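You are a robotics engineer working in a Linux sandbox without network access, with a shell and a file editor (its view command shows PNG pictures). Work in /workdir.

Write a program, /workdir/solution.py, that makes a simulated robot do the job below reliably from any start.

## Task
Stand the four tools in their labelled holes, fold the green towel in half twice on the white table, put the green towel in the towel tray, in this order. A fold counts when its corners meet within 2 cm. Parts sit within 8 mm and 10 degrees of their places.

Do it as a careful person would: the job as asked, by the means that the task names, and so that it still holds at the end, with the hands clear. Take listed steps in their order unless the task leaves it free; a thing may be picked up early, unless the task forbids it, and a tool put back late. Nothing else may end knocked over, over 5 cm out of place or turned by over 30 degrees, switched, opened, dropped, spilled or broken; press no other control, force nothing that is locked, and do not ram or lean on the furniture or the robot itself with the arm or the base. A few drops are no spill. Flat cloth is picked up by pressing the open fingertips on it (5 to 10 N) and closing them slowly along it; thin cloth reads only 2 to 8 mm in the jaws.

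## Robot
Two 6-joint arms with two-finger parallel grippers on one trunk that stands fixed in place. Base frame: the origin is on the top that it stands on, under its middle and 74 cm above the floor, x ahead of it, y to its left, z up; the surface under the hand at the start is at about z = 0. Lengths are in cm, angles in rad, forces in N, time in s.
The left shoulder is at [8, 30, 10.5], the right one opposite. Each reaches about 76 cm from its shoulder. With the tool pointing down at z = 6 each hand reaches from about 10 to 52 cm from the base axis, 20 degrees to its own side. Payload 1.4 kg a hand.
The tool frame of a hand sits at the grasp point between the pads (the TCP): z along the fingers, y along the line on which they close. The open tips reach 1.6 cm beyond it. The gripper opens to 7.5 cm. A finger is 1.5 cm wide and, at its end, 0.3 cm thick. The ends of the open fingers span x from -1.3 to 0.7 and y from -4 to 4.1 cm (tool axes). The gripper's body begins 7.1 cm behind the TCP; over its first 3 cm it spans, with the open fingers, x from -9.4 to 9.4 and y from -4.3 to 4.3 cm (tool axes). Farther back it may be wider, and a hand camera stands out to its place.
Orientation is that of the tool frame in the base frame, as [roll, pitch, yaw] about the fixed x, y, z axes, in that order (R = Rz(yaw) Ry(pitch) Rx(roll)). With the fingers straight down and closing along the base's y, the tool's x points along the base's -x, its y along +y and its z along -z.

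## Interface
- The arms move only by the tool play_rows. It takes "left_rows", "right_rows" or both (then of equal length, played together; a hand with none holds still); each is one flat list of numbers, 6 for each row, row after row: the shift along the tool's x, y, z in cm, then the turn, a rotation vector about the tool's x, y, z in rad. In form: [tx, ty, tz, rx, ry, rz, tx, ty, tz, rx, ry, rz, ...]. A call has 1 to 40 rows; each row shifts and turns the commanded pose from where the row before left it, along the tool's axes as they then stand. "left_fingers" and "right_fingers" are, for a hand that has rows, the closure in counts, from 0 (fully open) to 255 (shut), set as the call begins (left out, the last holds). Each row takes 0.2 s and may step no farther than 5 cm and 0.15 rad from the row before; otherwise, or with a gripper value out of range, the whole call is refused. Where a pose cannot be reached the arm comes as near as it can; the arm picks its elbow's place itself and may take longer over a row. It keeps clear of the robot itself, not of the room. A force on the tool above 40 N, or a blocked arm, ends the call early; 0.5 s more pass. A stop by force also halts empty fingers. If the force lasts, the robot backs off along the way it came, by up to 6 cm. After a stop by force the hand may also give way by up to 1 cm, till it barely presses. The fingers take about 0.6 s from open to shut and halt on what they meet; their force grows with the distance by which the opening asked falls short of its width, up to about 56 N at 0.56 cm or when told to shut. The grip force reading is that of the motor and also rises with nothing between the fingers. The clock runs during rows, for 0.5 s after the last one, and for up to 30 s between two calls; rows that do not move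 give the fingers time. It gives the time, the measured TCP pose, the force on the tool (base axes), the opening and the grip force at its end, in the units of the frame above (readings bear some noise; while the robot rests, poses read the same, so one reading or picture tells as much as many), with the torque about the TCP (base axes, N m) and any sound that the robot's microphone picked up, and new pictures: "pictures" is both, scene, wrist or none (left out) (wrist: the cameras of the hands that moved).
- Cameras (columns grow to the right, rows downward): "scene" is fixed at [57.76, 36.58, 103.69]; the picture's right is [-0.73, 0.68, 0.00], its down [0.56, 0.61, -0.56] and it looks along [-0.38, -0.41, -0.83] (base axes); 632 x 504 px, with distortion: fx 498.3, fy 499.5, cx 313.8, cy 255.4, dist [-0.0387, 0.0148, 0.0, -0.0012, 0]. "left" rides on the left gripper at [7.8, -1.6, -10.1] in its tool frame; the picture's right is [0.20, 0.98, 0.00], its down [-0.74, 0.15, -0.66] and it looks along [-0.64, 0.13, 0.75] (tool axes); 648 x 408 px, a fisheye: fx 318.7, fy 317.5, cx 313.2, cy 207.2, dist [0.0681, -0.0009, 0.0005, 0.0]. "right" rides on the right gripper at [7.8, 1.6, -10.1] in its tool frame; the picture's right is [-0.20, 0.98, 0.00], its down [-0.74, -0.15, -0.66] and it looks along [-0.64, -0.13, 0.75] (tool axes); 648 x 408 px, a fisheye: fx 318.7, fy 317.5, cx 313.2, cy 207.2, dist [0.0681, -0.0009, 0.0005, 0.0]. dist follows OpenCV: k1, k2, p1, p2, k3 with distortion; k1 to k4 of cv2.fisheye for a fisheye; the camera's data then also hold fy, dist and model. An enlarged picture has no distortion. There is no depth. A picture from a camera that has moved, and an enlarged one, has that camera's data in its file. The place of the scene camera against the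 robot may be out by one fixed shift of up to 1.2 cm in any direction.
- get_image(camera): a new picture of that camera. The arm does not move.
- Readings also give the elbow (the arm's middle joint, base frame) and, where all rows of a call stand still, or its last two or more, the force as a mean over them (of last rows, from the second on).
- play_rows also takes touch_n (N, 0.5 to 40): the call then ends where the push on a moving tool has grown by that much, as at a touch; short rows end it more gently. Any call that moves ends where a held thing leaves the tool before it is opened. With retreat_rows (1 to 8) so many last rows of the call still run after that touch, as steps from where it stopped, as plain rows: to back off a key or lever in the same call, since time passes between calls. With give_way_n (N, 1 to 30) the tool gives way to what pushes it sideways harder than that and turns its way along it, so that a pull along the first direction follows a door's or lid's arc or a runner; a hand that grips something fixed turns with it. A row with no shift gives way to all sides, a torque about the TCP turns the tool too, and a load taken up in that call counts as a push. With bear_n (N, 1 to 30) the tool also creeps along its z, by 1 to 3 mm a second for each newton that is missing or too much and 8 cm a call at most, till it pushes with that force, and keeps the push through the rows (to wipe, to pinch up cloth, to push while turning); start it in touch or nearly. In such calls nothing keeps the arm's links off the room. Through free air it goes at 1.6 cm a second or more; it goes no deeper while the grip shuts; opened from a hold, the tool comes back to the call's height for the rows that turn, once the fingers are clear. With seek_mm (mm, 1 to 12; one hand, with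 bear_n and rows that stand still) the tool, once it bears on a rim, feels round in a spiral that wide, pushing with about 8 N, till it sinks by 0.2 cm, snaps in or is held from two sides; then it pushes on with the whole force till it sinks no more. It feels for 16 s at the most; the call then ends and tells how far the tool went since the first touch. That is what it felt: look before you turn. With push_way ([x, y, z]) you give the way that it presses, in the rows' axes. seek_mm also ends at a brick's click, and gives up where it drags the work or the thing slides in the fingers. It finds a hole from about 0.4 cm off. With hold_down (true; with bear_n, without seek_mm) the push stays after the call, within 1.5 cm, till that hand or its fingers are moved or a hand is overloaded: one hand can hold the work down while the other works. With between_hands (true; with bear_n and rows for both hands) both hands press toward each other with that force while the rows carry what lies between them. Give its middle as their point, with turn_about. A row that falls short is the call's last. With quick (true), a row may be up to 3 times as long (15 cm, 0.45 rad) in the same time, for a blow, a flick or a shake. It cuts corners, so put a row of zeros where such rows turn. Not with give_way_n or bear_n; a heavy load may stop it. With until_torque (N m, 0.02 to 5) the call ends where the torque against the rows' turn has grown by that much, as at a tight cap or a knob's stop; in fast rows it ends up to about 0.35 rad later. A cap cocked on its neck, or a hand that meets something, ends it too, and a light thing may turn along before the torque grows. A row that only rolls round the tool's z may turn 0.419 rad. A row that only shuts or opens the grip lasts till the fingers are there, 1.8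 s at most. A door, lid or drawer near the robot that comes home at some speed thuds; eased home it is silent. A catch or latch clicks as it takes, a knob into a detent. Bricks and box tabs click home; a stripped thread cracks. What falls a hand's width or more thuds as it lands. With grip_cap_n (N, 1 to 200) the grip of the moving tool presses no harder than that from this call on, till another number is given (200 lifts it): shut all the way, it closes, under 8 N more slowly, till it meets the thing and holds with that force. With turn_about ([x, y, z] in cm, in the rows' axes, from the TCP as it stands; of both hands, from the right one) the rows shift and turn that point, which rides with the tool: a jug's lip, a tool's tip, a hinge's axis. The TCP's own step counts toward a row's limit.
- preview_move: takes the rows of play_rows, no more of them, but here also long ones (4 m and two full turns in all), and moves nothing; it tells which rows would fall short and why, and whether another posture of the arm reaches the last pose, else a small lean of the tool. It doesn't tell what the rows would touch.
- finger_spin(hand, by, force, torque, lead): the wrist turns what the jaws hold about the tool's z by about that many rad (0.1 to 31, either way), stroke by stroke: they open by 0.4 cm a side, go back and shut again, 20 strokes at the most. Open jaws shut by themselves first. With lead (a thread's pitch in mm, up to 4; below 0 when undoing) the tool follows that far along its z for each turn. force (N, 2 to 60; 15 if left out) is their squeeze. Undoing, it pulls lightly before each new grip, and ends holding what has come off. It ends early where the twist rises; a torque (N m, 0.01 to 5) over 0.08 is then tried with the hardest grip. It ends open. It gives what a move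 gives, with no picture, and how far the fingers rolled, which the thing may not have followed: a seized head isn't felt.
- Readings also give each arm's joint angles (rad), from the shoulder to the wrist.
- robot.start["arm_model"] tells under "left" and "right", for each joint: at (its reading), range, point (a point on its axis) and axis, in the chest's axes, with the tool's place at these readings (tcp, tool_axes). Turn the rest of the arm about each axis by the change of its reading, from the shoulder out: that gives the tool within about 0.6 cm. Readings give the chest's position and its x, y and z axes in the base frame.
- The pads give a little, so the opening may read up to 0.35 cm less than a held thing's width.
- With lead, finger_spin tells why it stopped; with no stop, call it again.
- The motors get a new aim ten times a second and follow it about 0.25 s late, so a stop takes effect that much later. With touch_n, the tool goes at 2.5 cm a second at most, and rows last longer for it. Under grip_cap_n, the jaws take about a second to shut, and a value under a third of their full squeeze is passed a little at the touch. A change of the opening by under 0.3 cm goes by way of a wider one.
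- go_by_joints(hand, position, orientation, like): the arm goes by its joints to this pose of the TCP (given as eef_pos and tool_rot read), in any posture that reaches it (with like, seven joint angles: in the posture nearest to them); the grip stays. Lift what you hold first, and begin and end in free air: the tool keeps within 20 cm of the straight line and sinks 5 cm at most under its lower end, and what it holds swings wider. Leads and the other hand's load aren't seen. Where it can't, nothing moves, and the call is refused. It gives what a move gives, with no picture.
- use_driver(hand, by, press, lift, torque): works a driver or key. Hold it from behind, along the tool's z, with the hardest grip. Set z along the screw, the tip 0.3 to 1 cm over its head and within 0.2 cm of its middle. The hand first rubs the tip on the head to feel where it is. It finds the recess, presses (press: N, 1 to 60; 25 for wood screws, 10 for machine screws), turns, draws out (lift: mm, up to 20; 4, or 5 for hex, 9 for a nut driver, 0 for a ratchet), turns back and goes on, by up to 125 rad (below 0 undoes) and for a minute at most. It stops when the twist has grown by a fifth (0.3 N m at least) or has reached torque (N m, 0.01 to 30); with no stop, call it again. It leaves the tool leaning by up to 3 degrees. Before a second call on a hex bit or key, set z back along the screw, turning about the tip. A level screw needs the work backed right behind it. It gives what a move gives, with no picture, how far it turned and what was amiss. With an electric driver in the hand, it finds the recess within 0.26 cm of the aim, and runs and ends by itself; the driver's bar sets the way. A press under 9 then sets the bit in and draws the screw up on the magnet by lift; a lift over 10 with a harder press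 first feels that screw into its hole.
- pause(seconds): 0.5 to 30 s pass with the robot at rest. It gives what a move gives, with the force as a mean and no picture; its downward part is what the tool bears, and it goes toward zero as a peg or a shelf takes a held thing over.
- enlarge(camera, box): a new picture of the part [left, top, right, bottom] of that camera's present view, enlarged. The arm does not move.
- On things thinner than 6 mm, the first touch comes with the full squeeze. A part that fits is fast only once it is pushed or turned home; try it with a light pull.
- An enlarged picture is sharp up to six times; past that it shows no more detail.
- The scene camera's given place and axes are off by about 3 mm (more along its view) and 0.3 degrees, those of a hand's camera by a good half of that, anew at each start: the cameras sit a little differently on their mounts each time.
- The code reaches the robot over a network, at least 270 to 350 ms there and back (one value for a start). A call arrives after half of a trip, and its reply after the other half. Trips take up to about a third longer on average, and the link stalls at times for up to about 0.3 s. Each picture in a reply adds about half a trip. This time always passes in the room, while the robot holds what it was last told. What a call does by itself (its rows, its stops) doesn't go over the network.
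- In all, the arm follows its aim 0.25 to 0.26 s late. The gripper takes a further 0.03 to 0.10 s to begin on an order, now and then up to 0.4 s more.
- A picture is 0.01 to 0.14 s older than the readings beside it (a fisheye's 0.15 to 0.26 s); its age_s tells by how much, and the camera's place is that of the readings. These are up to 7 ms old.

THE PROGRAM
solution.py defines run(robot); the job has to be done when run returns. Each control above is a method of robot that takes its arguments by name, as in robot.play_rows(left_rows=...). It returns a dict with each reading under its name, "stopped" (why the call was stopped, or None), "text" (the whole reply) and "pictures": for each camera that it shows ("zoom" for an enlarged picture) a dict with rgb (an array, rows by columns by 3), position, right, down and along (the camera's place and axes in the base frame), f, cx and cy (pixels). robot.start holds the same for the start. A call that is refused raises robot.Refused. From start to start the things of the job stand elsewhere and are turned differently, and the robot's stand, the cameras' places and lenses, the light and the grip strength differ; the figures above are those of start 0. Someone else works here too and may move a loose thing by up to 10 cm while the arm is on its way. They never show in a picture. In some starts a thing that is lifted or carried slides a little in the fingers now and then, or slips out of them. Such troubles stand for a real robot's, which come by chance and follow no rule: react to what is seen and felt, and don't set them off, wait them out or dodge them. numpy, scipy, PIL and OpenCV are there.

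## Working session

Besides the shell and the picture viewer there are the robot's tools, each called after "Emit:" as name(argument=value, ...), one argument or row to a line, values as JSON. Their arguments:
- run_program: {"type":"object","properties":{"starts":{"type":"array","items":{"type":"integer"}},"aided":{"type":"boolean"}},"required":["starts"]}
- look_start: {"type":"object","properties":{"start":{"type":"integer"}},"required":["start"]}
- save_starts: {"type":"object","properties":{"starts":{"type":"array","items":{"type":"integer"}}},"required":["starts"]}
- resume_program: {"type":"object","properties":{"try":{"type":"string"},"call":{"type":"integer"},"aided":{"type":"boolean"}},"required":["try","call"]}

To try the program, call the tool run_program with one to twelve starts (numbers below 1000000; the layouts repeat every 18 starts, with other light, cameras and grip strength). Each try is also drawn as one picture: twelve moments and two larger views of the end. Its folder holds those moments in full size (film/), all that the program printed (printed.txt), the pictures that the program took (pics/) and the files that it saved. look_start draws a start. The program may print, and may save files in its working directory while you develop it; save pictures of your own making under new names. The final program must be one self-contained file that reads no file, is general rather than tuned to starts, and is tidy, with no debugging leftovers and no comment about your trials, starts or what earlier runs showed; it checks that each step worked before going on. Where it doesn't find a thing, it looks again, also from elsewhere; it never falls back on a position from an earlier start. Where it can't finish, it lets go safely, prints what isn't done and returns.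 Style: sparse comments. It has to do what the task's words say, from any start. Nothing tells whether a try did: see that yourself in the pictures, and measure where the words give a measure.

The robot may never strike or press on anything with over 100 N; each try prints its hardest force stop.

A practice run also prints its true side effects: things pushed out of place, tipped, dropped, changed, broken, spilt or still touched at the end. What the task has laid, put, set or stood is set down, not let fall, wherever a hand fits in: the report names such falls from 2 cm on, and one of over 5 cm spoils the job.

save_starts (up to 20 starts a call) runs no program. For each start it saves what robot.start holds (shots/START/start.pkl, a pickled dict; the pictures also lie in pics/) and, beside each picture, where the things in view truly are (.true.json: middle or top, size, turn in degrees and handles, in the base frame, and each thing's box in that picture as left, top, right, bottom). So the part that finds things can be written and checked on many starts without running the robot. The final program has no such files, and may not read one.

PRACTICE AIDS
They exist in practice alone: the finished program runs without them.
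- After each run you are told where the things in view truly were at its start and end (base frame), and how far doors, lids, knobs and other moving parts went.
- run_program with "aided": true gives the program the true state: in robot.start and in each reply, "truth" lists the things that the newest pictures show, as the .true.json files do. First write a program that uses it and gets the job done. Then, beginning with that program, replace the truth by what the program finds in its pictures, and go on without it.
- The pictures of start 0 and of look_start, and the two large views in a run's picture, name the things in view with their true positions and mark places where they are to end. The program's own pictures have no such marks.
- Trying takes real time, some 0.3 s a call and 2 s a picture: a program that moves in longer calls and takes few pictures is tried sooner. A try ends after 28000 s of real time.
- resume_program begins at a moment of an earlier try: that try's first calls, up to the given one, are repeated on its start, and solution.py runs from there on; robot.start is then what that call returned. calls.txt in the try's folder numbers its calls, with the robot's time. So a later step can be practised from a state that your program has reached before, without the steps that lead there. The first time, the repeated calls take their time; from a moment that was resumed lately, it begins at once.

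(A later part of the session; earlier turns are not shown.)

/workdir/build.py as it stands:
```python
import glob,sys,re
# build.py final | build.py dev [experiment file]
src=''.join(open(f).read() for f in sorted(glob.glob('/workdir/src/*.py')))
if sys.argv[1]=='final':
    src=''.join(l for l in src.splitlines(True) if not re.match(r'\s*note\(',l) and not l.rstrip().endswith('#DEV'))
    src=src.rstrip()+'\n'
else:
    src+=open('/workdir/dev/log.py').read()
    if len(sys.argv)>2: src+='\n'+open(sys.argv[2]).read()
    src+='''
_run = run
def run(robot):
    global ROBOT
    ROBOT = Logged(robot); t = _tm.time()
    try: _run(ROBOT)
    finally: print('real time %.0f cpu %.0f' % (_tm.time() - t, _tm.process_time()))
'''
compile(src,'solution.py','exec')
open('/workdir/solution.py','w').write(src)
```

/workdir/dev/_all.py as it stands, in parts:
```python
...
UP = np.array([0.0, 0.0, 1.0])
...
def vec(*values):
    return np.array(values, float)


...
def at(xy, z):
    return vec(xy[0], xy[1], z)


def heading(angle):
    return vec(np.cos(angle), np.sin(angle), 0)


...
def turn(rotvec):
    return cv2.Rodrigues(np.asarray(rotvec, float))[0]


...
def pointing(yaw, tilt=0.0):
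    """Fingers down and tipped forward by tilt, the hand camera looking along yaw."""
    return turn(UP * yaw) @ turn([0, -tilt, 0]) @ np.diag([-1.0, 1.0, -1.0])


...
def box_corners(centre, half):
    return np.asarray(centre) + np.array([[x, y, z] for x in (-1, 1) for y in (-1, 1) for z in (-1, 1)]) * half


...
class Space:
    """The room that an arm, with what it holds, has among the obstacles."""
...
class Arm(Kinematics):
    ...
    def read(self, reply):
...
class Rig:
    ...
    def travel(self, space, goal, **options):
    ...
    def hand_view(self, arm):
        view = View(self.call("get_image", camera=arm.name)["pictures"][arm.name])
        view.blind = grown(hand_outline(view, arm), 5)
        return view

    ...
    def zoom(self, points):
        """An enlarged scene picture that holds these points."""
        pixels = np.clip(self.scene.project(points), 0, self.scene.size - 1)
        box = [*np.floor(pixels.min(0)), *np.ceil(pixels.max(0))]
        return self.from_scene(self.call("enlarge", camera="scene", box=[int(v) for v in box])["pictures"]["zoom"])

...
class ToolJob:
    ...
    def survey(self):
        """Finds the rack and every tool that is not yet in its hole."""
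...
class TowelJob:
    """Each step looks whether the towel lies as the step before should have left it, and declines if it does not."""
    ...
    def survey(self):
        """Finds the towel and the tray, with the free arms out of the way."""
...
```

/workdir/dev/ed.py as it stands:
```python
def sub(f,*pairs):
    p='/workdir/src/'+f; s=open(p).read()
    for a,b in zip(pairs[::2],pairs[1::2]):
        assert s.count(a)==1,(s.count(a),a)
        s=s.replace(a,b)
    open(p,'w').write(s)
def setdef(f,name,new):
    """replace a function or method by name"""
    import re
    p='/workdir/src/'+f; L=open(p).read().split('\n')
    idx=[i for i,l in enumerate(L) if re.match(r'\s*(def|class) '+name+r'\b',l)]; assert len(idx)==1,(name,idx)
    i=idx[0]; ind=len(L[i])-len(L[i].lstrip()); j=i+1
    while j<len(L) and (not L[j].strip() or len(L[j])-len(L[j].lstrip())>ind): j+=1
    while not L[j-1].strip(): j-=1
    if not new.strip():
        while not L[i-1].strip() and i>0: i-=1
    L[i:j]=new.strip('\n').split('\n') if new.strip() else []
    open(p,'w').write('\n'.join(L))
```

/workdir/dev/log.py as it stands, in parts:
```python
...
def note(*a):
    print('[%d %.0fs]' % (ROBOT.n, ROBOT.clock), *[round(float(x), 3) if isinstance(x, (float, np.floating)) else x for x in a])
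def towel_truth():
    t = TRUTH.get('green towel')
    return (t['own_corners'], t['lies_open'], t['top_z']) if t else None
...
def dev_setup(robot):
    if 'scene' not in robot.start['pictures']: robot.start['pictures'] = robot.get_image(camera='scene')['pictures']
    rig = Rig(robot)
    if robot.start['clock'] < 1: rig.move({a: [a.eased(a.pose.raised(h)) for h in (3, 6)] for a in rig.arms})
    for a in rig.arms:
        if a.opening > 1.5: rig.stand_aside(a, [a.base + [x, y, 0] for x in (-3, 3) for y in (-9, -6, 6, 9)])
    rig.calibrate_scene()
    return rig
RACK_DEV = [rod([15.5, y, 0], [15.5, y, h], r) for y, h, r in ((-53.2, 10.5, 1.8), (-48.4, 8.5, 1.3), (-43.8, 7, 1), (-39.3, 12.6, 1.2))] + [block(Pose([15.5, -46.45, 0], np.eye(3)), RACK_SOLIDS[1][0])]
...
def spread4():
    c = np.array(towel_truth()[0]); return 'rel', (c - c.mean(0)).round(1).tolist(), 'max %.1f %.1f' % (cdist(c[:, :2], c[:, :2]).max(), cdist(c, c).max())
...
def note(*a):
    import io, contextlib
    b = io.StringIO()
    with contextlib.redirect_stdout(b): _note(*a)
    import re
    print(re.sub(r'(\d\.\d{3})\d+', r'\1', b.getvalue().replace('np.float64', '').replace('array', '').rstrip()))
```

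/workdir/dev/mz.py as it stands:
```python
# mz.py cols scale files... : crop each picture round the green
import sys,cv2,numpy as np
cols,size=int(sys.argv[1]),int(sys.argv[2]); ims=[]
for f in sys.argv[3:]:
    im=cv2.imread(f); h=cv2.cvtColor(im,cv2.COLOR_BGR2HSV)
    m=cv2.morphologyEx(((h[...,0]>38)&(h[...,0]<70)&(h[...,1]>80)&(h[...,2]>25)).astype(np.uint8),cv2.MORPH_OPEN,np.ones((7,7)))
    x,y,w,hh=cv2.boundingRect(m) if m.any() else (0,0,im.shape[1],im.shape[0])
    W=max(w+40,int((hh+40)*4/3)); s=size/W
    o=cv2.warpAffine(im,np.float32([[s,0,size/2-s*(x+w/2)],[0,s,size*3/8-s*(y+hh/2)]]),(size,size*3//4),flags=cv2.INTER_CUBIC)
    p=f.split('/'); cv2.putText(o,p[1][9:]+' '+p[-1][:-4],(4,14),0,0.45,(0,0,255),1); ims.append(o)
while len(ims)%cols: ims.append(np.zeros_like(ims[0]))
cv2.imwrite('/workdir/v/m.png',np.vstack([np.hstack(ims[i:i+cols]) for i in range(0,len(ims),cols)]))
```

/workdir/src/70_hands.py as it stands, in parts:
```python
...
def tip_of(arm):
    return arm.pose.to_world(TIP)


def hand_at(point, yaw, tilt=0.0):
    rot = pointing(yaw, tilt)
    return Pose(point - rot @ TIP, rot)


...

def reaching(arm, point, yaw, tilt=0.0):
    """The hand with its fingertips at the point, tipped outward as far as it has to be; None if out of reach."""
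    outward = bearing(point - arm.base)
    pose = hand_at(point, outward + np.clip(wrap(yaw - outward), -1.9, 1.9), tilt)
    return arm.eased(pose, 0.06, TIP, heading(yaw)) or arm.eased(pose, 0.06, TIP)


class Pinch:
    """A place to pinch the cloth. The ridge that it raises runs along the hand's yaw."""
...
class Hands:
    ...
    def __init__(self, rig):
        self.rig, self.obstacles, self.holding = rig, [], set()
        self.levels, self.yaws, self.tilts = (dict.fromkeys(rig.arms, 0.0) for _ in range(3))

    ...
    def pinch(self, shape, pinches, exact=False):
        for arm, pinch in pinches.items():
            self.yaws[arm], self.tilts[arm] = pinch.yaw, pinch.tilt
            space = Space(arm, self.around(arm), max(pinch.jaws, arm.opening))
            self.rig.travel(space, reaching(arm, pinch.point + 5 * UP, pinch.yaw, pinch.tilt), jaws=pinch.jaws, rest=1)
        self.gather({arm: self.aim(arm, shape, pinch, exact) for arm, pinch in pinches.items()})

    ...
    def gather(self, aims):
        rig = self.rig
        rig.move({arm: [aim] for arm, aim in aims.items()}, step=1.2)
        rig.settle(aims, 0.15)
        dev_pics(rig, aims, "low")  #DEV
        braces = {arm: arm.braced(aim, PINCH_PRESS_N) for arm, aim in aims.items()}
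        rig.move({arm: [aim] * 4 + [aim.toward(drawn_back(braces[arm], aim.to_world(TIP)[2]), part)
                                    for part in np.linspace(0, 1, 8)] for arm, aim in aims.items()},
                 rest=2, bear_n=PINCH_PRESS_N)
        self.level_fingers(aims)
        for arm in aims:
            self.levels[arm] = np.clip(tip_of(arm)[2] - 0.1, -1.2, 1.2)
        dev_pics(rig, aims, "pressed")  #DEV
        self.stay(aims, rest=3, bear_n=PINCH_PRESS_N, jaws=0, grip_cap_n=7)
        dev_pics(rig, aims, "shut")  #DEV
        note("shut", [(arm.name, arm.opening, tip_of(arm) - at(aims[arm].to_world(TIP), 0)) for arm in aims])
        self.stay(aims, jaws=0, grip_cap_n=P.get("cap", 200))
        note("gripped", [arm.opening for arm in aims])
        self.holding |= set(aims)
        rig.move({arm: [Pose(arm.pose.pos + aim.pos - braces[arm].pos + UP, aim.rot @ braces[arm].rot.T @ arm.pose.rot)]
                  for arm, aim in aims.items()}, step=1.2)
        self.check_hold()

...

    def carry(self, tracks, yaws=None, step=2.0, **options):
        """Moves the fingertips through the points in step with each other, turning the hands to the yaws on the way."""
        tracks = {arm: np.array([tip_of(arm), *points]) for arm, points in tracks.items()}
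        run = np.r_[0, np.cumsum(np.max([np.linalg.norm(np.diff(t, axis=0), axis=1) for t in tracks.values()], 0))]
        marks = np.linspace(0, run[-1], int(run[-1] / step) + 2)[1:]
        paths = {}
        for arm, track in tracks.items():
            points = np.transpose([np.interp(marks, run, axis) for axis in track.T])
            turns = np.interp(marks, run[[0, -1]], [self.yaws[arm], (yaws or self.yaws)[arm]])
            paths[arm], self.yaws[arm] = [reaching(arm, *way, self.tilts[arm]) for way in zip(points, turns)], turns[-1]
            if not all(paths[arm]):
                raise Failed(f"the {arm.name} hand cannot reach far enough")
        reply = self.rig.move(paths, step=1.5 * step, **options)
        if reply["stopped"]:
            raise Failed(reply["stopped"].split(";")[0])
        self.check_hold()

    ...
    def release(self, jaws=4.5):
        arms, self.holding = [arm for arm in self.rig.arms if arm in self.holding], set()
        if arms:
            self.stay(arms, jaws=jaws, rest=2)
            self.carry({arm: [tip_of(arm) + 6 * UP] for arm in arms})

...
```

View /workdir/v/m.png

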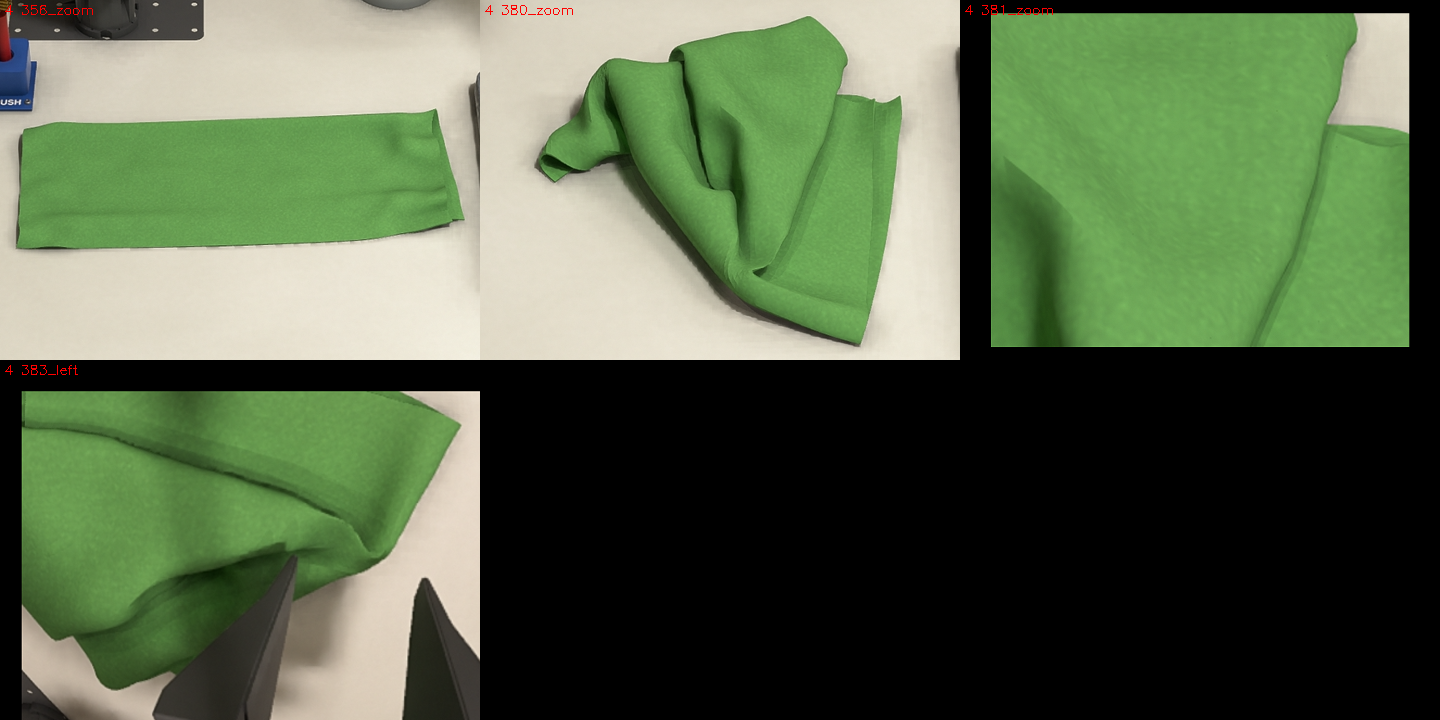

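```bash
cd /workdir; sed -i 's/cap=12/cap=40/' dev/e23.py; python3 build.py dev dev/e23.py
```

```text
(no output)
```

Emit:
resume_program(
  try="032_start4",
  call=306,
  aided=true,
)

```text
start 4: the program crashed; ended at 748 s after 26 calls; force stops 0; side effects: none; picture: runs/043_start4/film.png
truly, at the start (base frame, cm): plate cleaner bottle middle [26.1, -28.1, 5.8], turned 116.0 degrees; bed glue tube middle [33.8, -38.1, 4.6], turned 105.0 degrees; nozzle needle tube middle [26.3, -47.2, 3.7], turned 93.0 degrees; nozzle brush middle [32.8, -53.0, 1.0], turned -110.0 degrees; green towel middle [26.6, -9.2, 1.6], its own corners [[21.3, -13.7, 0.1], [30.3, -19.5, 1.0], [28.5, 3.7, 0.1], [23.9, 1.1, 0.1]], 24% lying open; white table top [15.5, -14.0, 0.0], turned -90.0 degrees; tray top [30.0, 16.4, 0.4], turned 87.0 degrees; red motor plug middle [35.3, 43.8, 0.6], turned -180.0 degrees; towel tray middle [30.0, 16.4, 1.3], turned 87.0 degrees; blue motor plug middle [40.0, 48.8, 0.6], turned -180.0 degrees; green motor plug middle [25.9, 44.8, 0.6], turned -180.0 degrees; yellow motor plug middle [30.6, 49.8, 0.6], turned -180.0 degrees
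truly, at the end (base frame, cm): plate cleaner bottle middle [15.6, -53.2, 6.2], turned 45.0 degrees; bed glue tube middle [15.5, -48.3, 5.0], turned 55.0 degrees; nozzle needle tube middle [15.6, -43.8, 4.1], turned 63.0 degrees; nozzle brush middle [15.4, -39.3, 6.9], turned -17.0 degrees; green towel middle [26.8, -8.7, 1.6], its own corners [[20.5, -3.9, 0.1], [31.1, -9.6, 0.1], [19.9, -3.4, 0.6], [20.7, -2.3, 0.4]], 25% lying open; white table top [15.5, -14.0, 0.0], turned -90.0 degrees; tray top [30.0, 16.4, 0.4], turned 87.0 degrees; towel tray middle [30.0, 16.4, 1.3], turned 87.0 degrees
[3 692s] scene shift [ 0.32 -0.03  0.32] [True, True]
[12 713s] shut [('right', 2.11, ([-0.15,  0.21,  0.07]))]
[13 715s] gripped [1.02]
[14 717s] [[37.4, -34.1, 0.1], [36.9, -33.4, 0.1], [34.6, 1.1, 0.1], [35.3, -0.4, 0.7]]
[16 725s] hanging [(0.95, ([14.09, -7.18, 21.12]))] ([[14.7, -1.9, 2.9], [28.6, -10.3, 0.1], [19.3, -3.1, 0.7], [13.4, -1.0, 5.2]], 0.16, 23.4)
[18 731s] [[20.9, -4.0, 0.1], [31.1, -9.6, 0.1], [20.0, -3.4, 0.4], [21.0, -2.5, 0.4]]
[20 735s] laid [[20.5, -3.9, 0.1], [31.1, -9.6, 0.1], [19.9, -3.4, 0.6], [20.7, -2.3, 0.4]] rel [[-2.6, 0.9, -0.2], [8.0, -4.8, -0.2], [-3.2, 1.4, 0.3], [-2.4, 2.5, 0.1]] max 12.8 12.8
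[22 739s] tray [29.9 16.   0. ] 177.617 0.73
[23 739s] 297 [([16.1, -15.0], 100), ([23.3, -17.7], 105), ([39.1, -2.0], 80), ([14.2, -2.9], 90)] ([[20.5, -3.9, 0.1], [31.1, -9.6, 0.1], [19.9, -3.4, 0.6], [20.7, -2.3, 0.4]], 0.25, 4.5)
[26 747s] match [ 1.3 -2.5] 0.923
real time 104 cpu 3
Traceback (most recent call last):
  File "solution.py", line 1838, in run
    try: _run(ROBOT)
         ~~~~^^^^^^^
  File "solution.py", line 1828, in run
    H.pinch(s, {L: p}); rig.hand_view(L); note('spine', Cs(), *spread4())
    ~~~~~~~^^^^^^^^^^^
  File "solution.py", line 1399, in pinch
    self.gather({arm: self.aim(arm, shape, pinch, exact) for arm, pinch in pinches.items()})
                      ~~~~~~~~^^^^^^^^^^^^^^^^^^^^^^^^^^
  File "solution.py", line 1406, in aim
    raise Failed("the towel is no longer as it was")
<run_path>.Failed: the towel is no longer as it was
```

```bash
cd /workdir; d=$(ls -d runs/* | tail -1); python3 dev/mz.py 3 480 $(ls $d/pics/*.png | sort -V | grep -v scene | tail -6)
```

```text
(no output)
```

View /workdir/v/m.png

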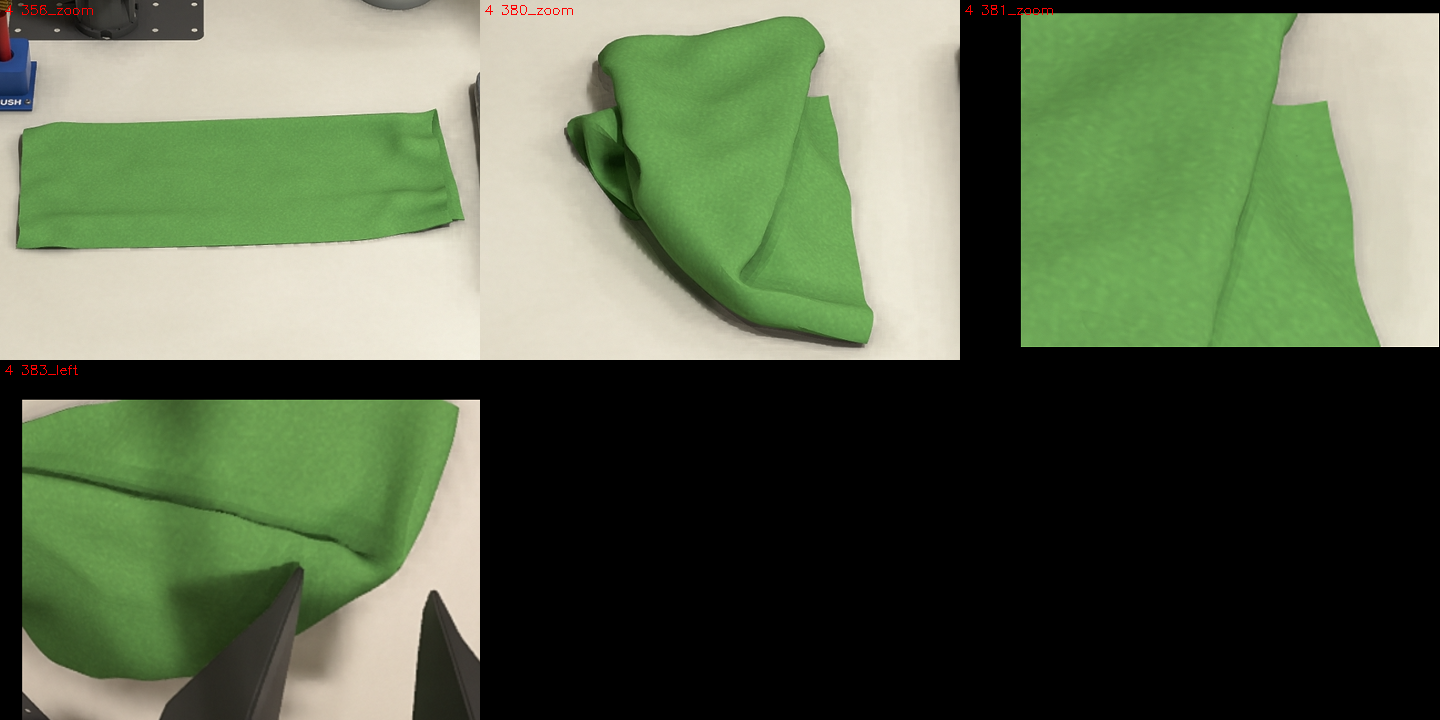

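```bash
cd /workdir; sed -i 's/cap=40/cap=200/' dev/e23.py; sed -i 's/P.get("cap", 200)/200/' src/70_hands.py; python3 build.py dev dev/e23.py
```

```text
(no output)
```

Emit:
resume_program(
  try="032_start4",
  call=306,
  aided=true,
)

```text
start 4: the program ran to its end; ended at 793 s after 50 calls; force stops 0; side effects: none; picture: runs/044_start4/film.png
truly, at the start (base frame, cm): plate cleaner bottle middle [26.1, -28.1, 5.8], turned 116.0 degrees; bed glue tube middle [33.8, -38.1, 4.6], turned 105.0 degrees; nozzle needle tube middle [26.3, -47.2, 3.7], turned 93.0 degrees; nozzle brush middle [32.8, -53.0, 1.0], turned -110.0 degrees; green towel middle [26.6, -9.2, 1.6], its own corners [[21.3, -13.7, 0.1], [30.3, -19.5, 1.0], [28.5, 3.7, 0.1], [23.9, 1.1, 0.1]], 24% lying open; white table top [15.5, -14.0, 0.0], turned -90.0 degrees; tray top [30.0, 16.4, 0.4], turned 87.0 degrees; red motor plug middle [35.3, 43.8, 0.6], turned -180.0 degrees; towel tray middle [30.0, 16.4, 1.3], turned 87.0 degrees; blue motor plug middle [40.0, 48.8, 0.6], turned -180.0 degrees; green motor plug middle [25.9, 44.8, 0.6], turned -180.0 degrees; yellow motor plug middle [30.6, 49.8, 0.6], turned -180.0 degrees
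truly, at the end (base frame, cm): plate cleaner bottle middle [15.6, -53.2, 6.2], turned 45.0 degrees; bed glue tube middle [15.5, -48.3, 5.0], turned 55.0 degrees; nozzle needle tube middle [15.6, -43.8, 4.1], turned 63.0 degrees; nozzle brush middle [15.4, -39.3, 6.9], turned -17.0 degrees; green towel middle [34.7, -7.7, 1.1], its own corners [[26.8, -0.2, 1.0], [25.5, -2.4, 0.1], [25.3, -2.3, 0.6], [27.7, -2.9, 0.9]], 23% lying open; white table top [15.5, -14.0, 0.0], turned -90.0 degrees; tray top [30.0, 16.4, 0.4], turned 87.0 degrees; towel tray middle [30.0, 16.4, 1.3], turned 87.0 degrees; green motor plug middle [25.9, 44.8, 0.6], turned -180.0 degrees; red motor plug middle [35.3, 43.8, 0.6], turned -180.0 degrees; yellow motor plug middle [30.6, 49.8, 0.6], turned -180.0 degrees; blue motor plug middle [40.0, 48.8, 0.6], turned -180.0 degrees
[3 692s] scene shift [ 0.32 -0.03  0.32] [True, True]
[12 714s] shut [('right', 1.78, ([-0.05,  0.26,  0.08]))]
[13 715s] gripped [0.32]
[14 717s] [[37.5, -34.1, 0.1], [36.9, -33.4, 0.1], [34.7, 0.9, 0.1], [35.4, -0.6, 0.7]]
[16 724s] hanging [(0.31, ([14.02, -7.14, 21.16]))] ([[15.4, 1.3, 4.4], [15.9, 0.1, 4.0], [13.4, 0.0, 3.7], [13.1, -0.9, 5.1]], 0.08, 23.4)
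[18 731s] [[22.2, -0.2, 1.0], [20.5, -2.2, 0.1], [19.7, -2.0, 0.5], [20.8, -3.0, 0.9]]
[20 734s] laid [[22.2, -0.2, 1.0], [20.5, -2.2, 0.1], [19.7, -2.0, 0.5], [20.8, -3.0, 0.9]] rel [[1.4, 1.6, 0.4], [-0.3, -0.4, -0.5], [-1.1, -0.1, -0.1], [0.0, -1.2, 0.3]] max 3.1 3.1
[22 738s] tray [29.9 16.   0. ] 177.617 0.731
[23 738s] 297 [([17.5, -13.5], 94), ([37.4, -15.8], 107), ([39.7, -2.0], 95), ([23.1, -0.1], 118), ([19.6, -2.3], 116)] ([[22.2, -0.2, 1.0], [20.5, -2.2, 0.1], [19.7, -2.0, 0.5], [20.8, -3.0, 0.9]], 0.26, 3.4)
[26 747s] match [ 1.2 -0.8] 0.961
[37 767s] shut [('left', 2.06, ([-0.7 , -0.31,  0.43]))]
[38 768s] gripped [0.68]
[40 770s] spine [[24.0, -0.1, 0.9], [22.3, -2.2, 0.1], [22.2, -2.1, 0.6], [24.5, -3.2, 0.9]] rel [[0.8, 1.8, 0.3], [-0.9, -0.3, -0.5], [-1.1, -0.2, -0.0], [1.2, -1.3, 0.3]] max 3.1 3.1
   ! 41 None ['left hand out of reach, approached as far as the arm can: row 8 (row 8: the arm would meet the other arm; short by 0.6 cm and 0.0 rad)']
[41 773s] hang 0.3 [[28.5, -0.6, 0.8], [26.9, -2.6, 0.1], [26.8, -2.5, 0.2], [28.5, -3.7, 0.9]]
   ! 43 None ['left hand out of reach, approached as far as the arm can: row 1 (row 1: the arm would meet the other arm; short by 1.7 cm and 0.052 rad)']
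[43 775s] hanging [(0.3, ([31.95, -8.85, 15.18]))] ([[28.5, -0.6, 0.8], [26.9, -2.6, 0.1], [26.8, -2.5, 0.2], [28.5, -3.7, 0.9]], 0.1, 17.3)
   ! 44 None ['left hand out of reach, approached as far as the arm can: row 1 (row 1: the arm would meet the other arm; short by 1.8 cm and 0.087 rad)']
[45 782s] [[26.8, -0.2, 1.0], [25.5, -2.4, 0.1], [25.3, -2.4, 0.7], [27.7, -2.9, 1.0]]
[49 790s] tray [29.9 16.   0. ] 177.617 0.715
[50 790s] laid [[26.8, -0.2, 1.0], [25.5, -2.4, 0.1], [25.3, -2.3, 0.6], [27.7, -2.9, 0.9]] rel [[0.5, 1.8, 0.4], [-0.8, -0.4, -0.6], [-1.0, -0.3, -0.1], [1.4, -0.9, 0.2]] max 2.8 2.8
real time 244 cpu 5
```

```bash
cd /workdir; d=$(ls -d runs/* | tail -1); python3 dev/mz.py 3 480 $(ls $d/pics/*.png | sort -V | grep -v scene | tail -6)
```

```text
(no output)
```

View /workdir/v/m.png

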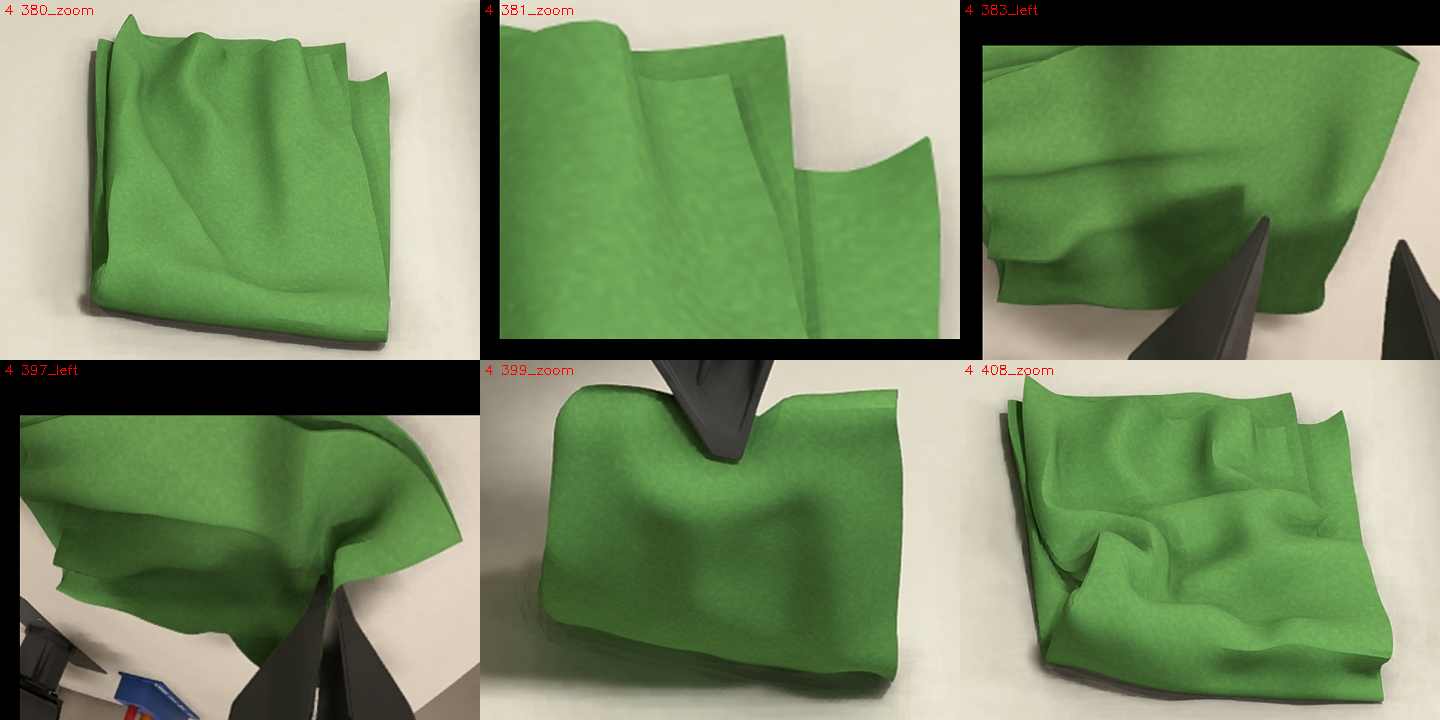

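```bash
cd /workdir
python3 - <<'EOF'
exec(open('dev/ed.py').read())
sub('70_hands.py',
'''def hand_at(point, yaw, tilt=0.0):
    rot = pointing(yaw, tilt)''','''def hand_at(point, yaw, tilt=0.0, lean=0.0):
    rot = turn(lean * heading(yaw)) @ pointing(yaw, tilt)''',
'def reaching(arm, point, yaw, tilt=0.0):','def reaching(arm, point, yaw, tilt=0.0, lean=0.0):',
'-1.9, 1.9), tilt)\n','-1.9, 1.9), tilt, lean)\n',
'self.levels, self.yaws, self.tilts = (dict.fromkeys(rig.arms, 0.0) for _ in range(3))','self.levels, self.yaws, self.tilts, self.leans = (dict.fromkeys(rig.arms, 0.0) for _ in range(4))',
'self.yaws[arm], self.tilts[arm] = pinch.yaw, pinch.tilt\n','self.yaws[arm], self.tilts[arm], self.leans[arm] = pinch.yaw, pinch.tilt, 0.0\n',
'def carry(self, tracks, yaws=None, step','def carry(self, tracks, yaws=None, leans=None, step',
'''            paths[arm], self.yaws[arm] = [reaching(arm, *way, self.tilts[arm]) for way in zip(points, turns)], turns[-1]
''','''            slants = np.interp(marks, run[[0, -1]], [self.leans[arm], (leans or self.leans)[arm]])
            paths[arm] = [reaching(arm, point, yaw, self.tilts[arm], lean) for point, yaw, lean in zip(points, turns, slants)]
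            self.yaws[arm], self.leans[arm] = turns[-1], slants[-1]
''')
EOF
cat >> dev/log.py <<'EOF'
def C(): return np.array(towel_truth()[0])
def Cs(): return C().round(1).tolist() if towel_truth() else ''
EOF
cat > dev/e24.py <<'EOF'
def run(robot):
    rig = dev_setup(robot); L, R = rig.arms
    job = TowelJob(rig, RACK_DEV); H = job.hands; H.obstacles = RACK_DEV
    def pic(): rig.zoom(box_corners(at(tip_of(R), tip_of(R)[2] / 2), [9, 11, tip_of(R)[2] / 2 + 2]))
    p = Pinch(vec(28.7, 1.5, 0), 0.1, 5.6); H.yaws[R] = p.yaw
    rig.travel(Space(R, RACK_DEV), reaching(R, p.point + 5 * UP, p.yaw), jaws=p.jaws)
    H.gather({R: hand_at(p.point + 1.2 * UP, p.yaw)}); note(Cs()); rig.hand_view(R)
    a, b = at(tip_of(R), 0), vec(30.7, -32.5, 0)
    H.carry({R: [a + 0.1 * (b - a) + 7 * UP, a + 0.5 * (b - a) + 15 * UP]}); pic(); note(Cs())
    H.carry({R: [a + 0.93 * (b - a) + 3.5 * UP]}, leans={R: 0.7}); pic(); note(Cs())
    H.carry({R: [b + 2 * UP, b + 1.2 * UP]}, step=0.6); pic(); rig.hand_view(R); note(Cs())
    H.release(3.0); note('laid', Cs(), *spread4())
    s = job.survey()
EOF
python3 build.py dev dev/e24.py
```

```text
(no output)
```

Emit:
resume_program(
  try="032_start4",
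  call=306,
  aided=true,
)

```text
start 4: the program ran to its end; ended at 735 s after 25 calls; force stops 0; side effects: none; picture: runs/045_start4/film.png
truly, at the start (base frame, cm): plate cleaner bottle middle [26.1, -28.1, 5.8], turned 116.0 degrees; bed glue tube middle [33.8, -38.1, 4.6], turned 105.0 degrees; nozzle needle tube middle [26.3, -47.2, 3.7], turned 93.0 degrees; nozzle brush middle [32.8, -53.0, 1.0], turned -110.0 degrees; green towel middle [26.6, -9.2, 1.6], its own corners [[21.3, -13.7, 0.1], [30.3, -19.5, 1.0], [28.5, 3.7, 0.1], [23.9, 1.1, 0.1]], 24% lying open; white table top [15.5, -14.0, 0.0], turned -90.0 degrees; tray top [30.0, 16.4, 0.4], turned 87.0 degrees; red motor plug middle [35.3, 43.8, 0.6], turned -180.0 degrees; towel tray middle [30.0, 16.4, 1.3], turned 87.0 degrees; blue motor plug middle [40.0, 48.8, 0.6], turned -180.0 degrees; green motor plug middle [25.9, 44.8, 0.6], turned -180.0 degrees; yellow motor plug middle [30.6, 49.8, 0.6], turned -180.0 degrees
truly, at the end (base frame, cm): plate cleaner bottle middle [15.6, -53.2, 6.2], turned 45.0 degrees; bed glue tube middle [15.5, -48.3, 5.0], turned 55.0 degrees; nozzle needle tube middle [15.6, -43.8, 4.1], turned 63.0 degrees; nozzle brush middle [15.4, -39.3, 6.9], turned -17.0 degrees; green towel middle [29.5, -26.1, 0.6], its own corners [[37.1, -35.6, 0.2], [36.4, -34.7, 0.1], [34.7, -35.1, 1.6], [37.0, -34.9, 1.0]], 25% lying open; white table top [15.5, -14.0, 0.0], turned -90.0 degrees; tray top [30.0, 16.4, 0.4], turned 87.0 degrees; towel tray middle [30.0, 16.4, 1.3], turned 87.0 degrees; green motor plug middle [25.9, 44.8, 0.6], turned -180.0 degrees; red motor plug middle [35.3, 43.8, 0.6], turned -180.0 degrees; yellow motor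 plug middle [30.6, 49.8, 0.6], turned -180.0 degrees
[3 692s] scene shift [ 0.32 -0.03  0.32] [True, True]
[10 712s] shut [('right', 0.84, ([-0.3 , -0.55,  0.39]))]
[11 713s] gripped [0.35]
[12 714s] [[36.9, -35.5, 0.1], [36.4, -34.6, 0.1], [32.5, 2.5, 1.4], [33.7, 2.0, 3.3]]
[15 718s] [[36.9, -35.5, 0.1], [36.4, -34.6, 0.1], [33.6, -14.1, 15.6], [34.6, -14.5, 17.4]]
[17 722s] [[36.9, -35.5, 0.1], [36.4, -34.6, 0.1], [34.6, -29.5, 4.5], [36.3, -30.9, 5.6]]
[20 724s] [[37.0, -35.5, 0.1], [36.4, -34.6, 0.1], [34.9, -31.3, 2.7], [36.6, -32.9, 3.7]]
[22 729s] laid [[37.1, -35.6, 0.2], [36.4, -34.7, 0.1], [34.7, -35.1, 1.6], [37.0, -34.9, 1.0]] rel [[0.8, -0.5, -0.5], [0.1, 0.4, -0.6], [-1.6, -0.0, 0.9], [0.7, 0.2, 0.3]] max 2.5 2.8
[24 732s] tray [29.9 16.   0. ] 177.617 0.729
real time 121 cpu 3
```

```bash
cd /workdir; d=$(ls -d runs/* | tail -1); python3 dev/mz.py 3 480 $(ls $d/pics/*.png | sort -V | grep -v scene | tail -6)
```

```text
(no output)
```

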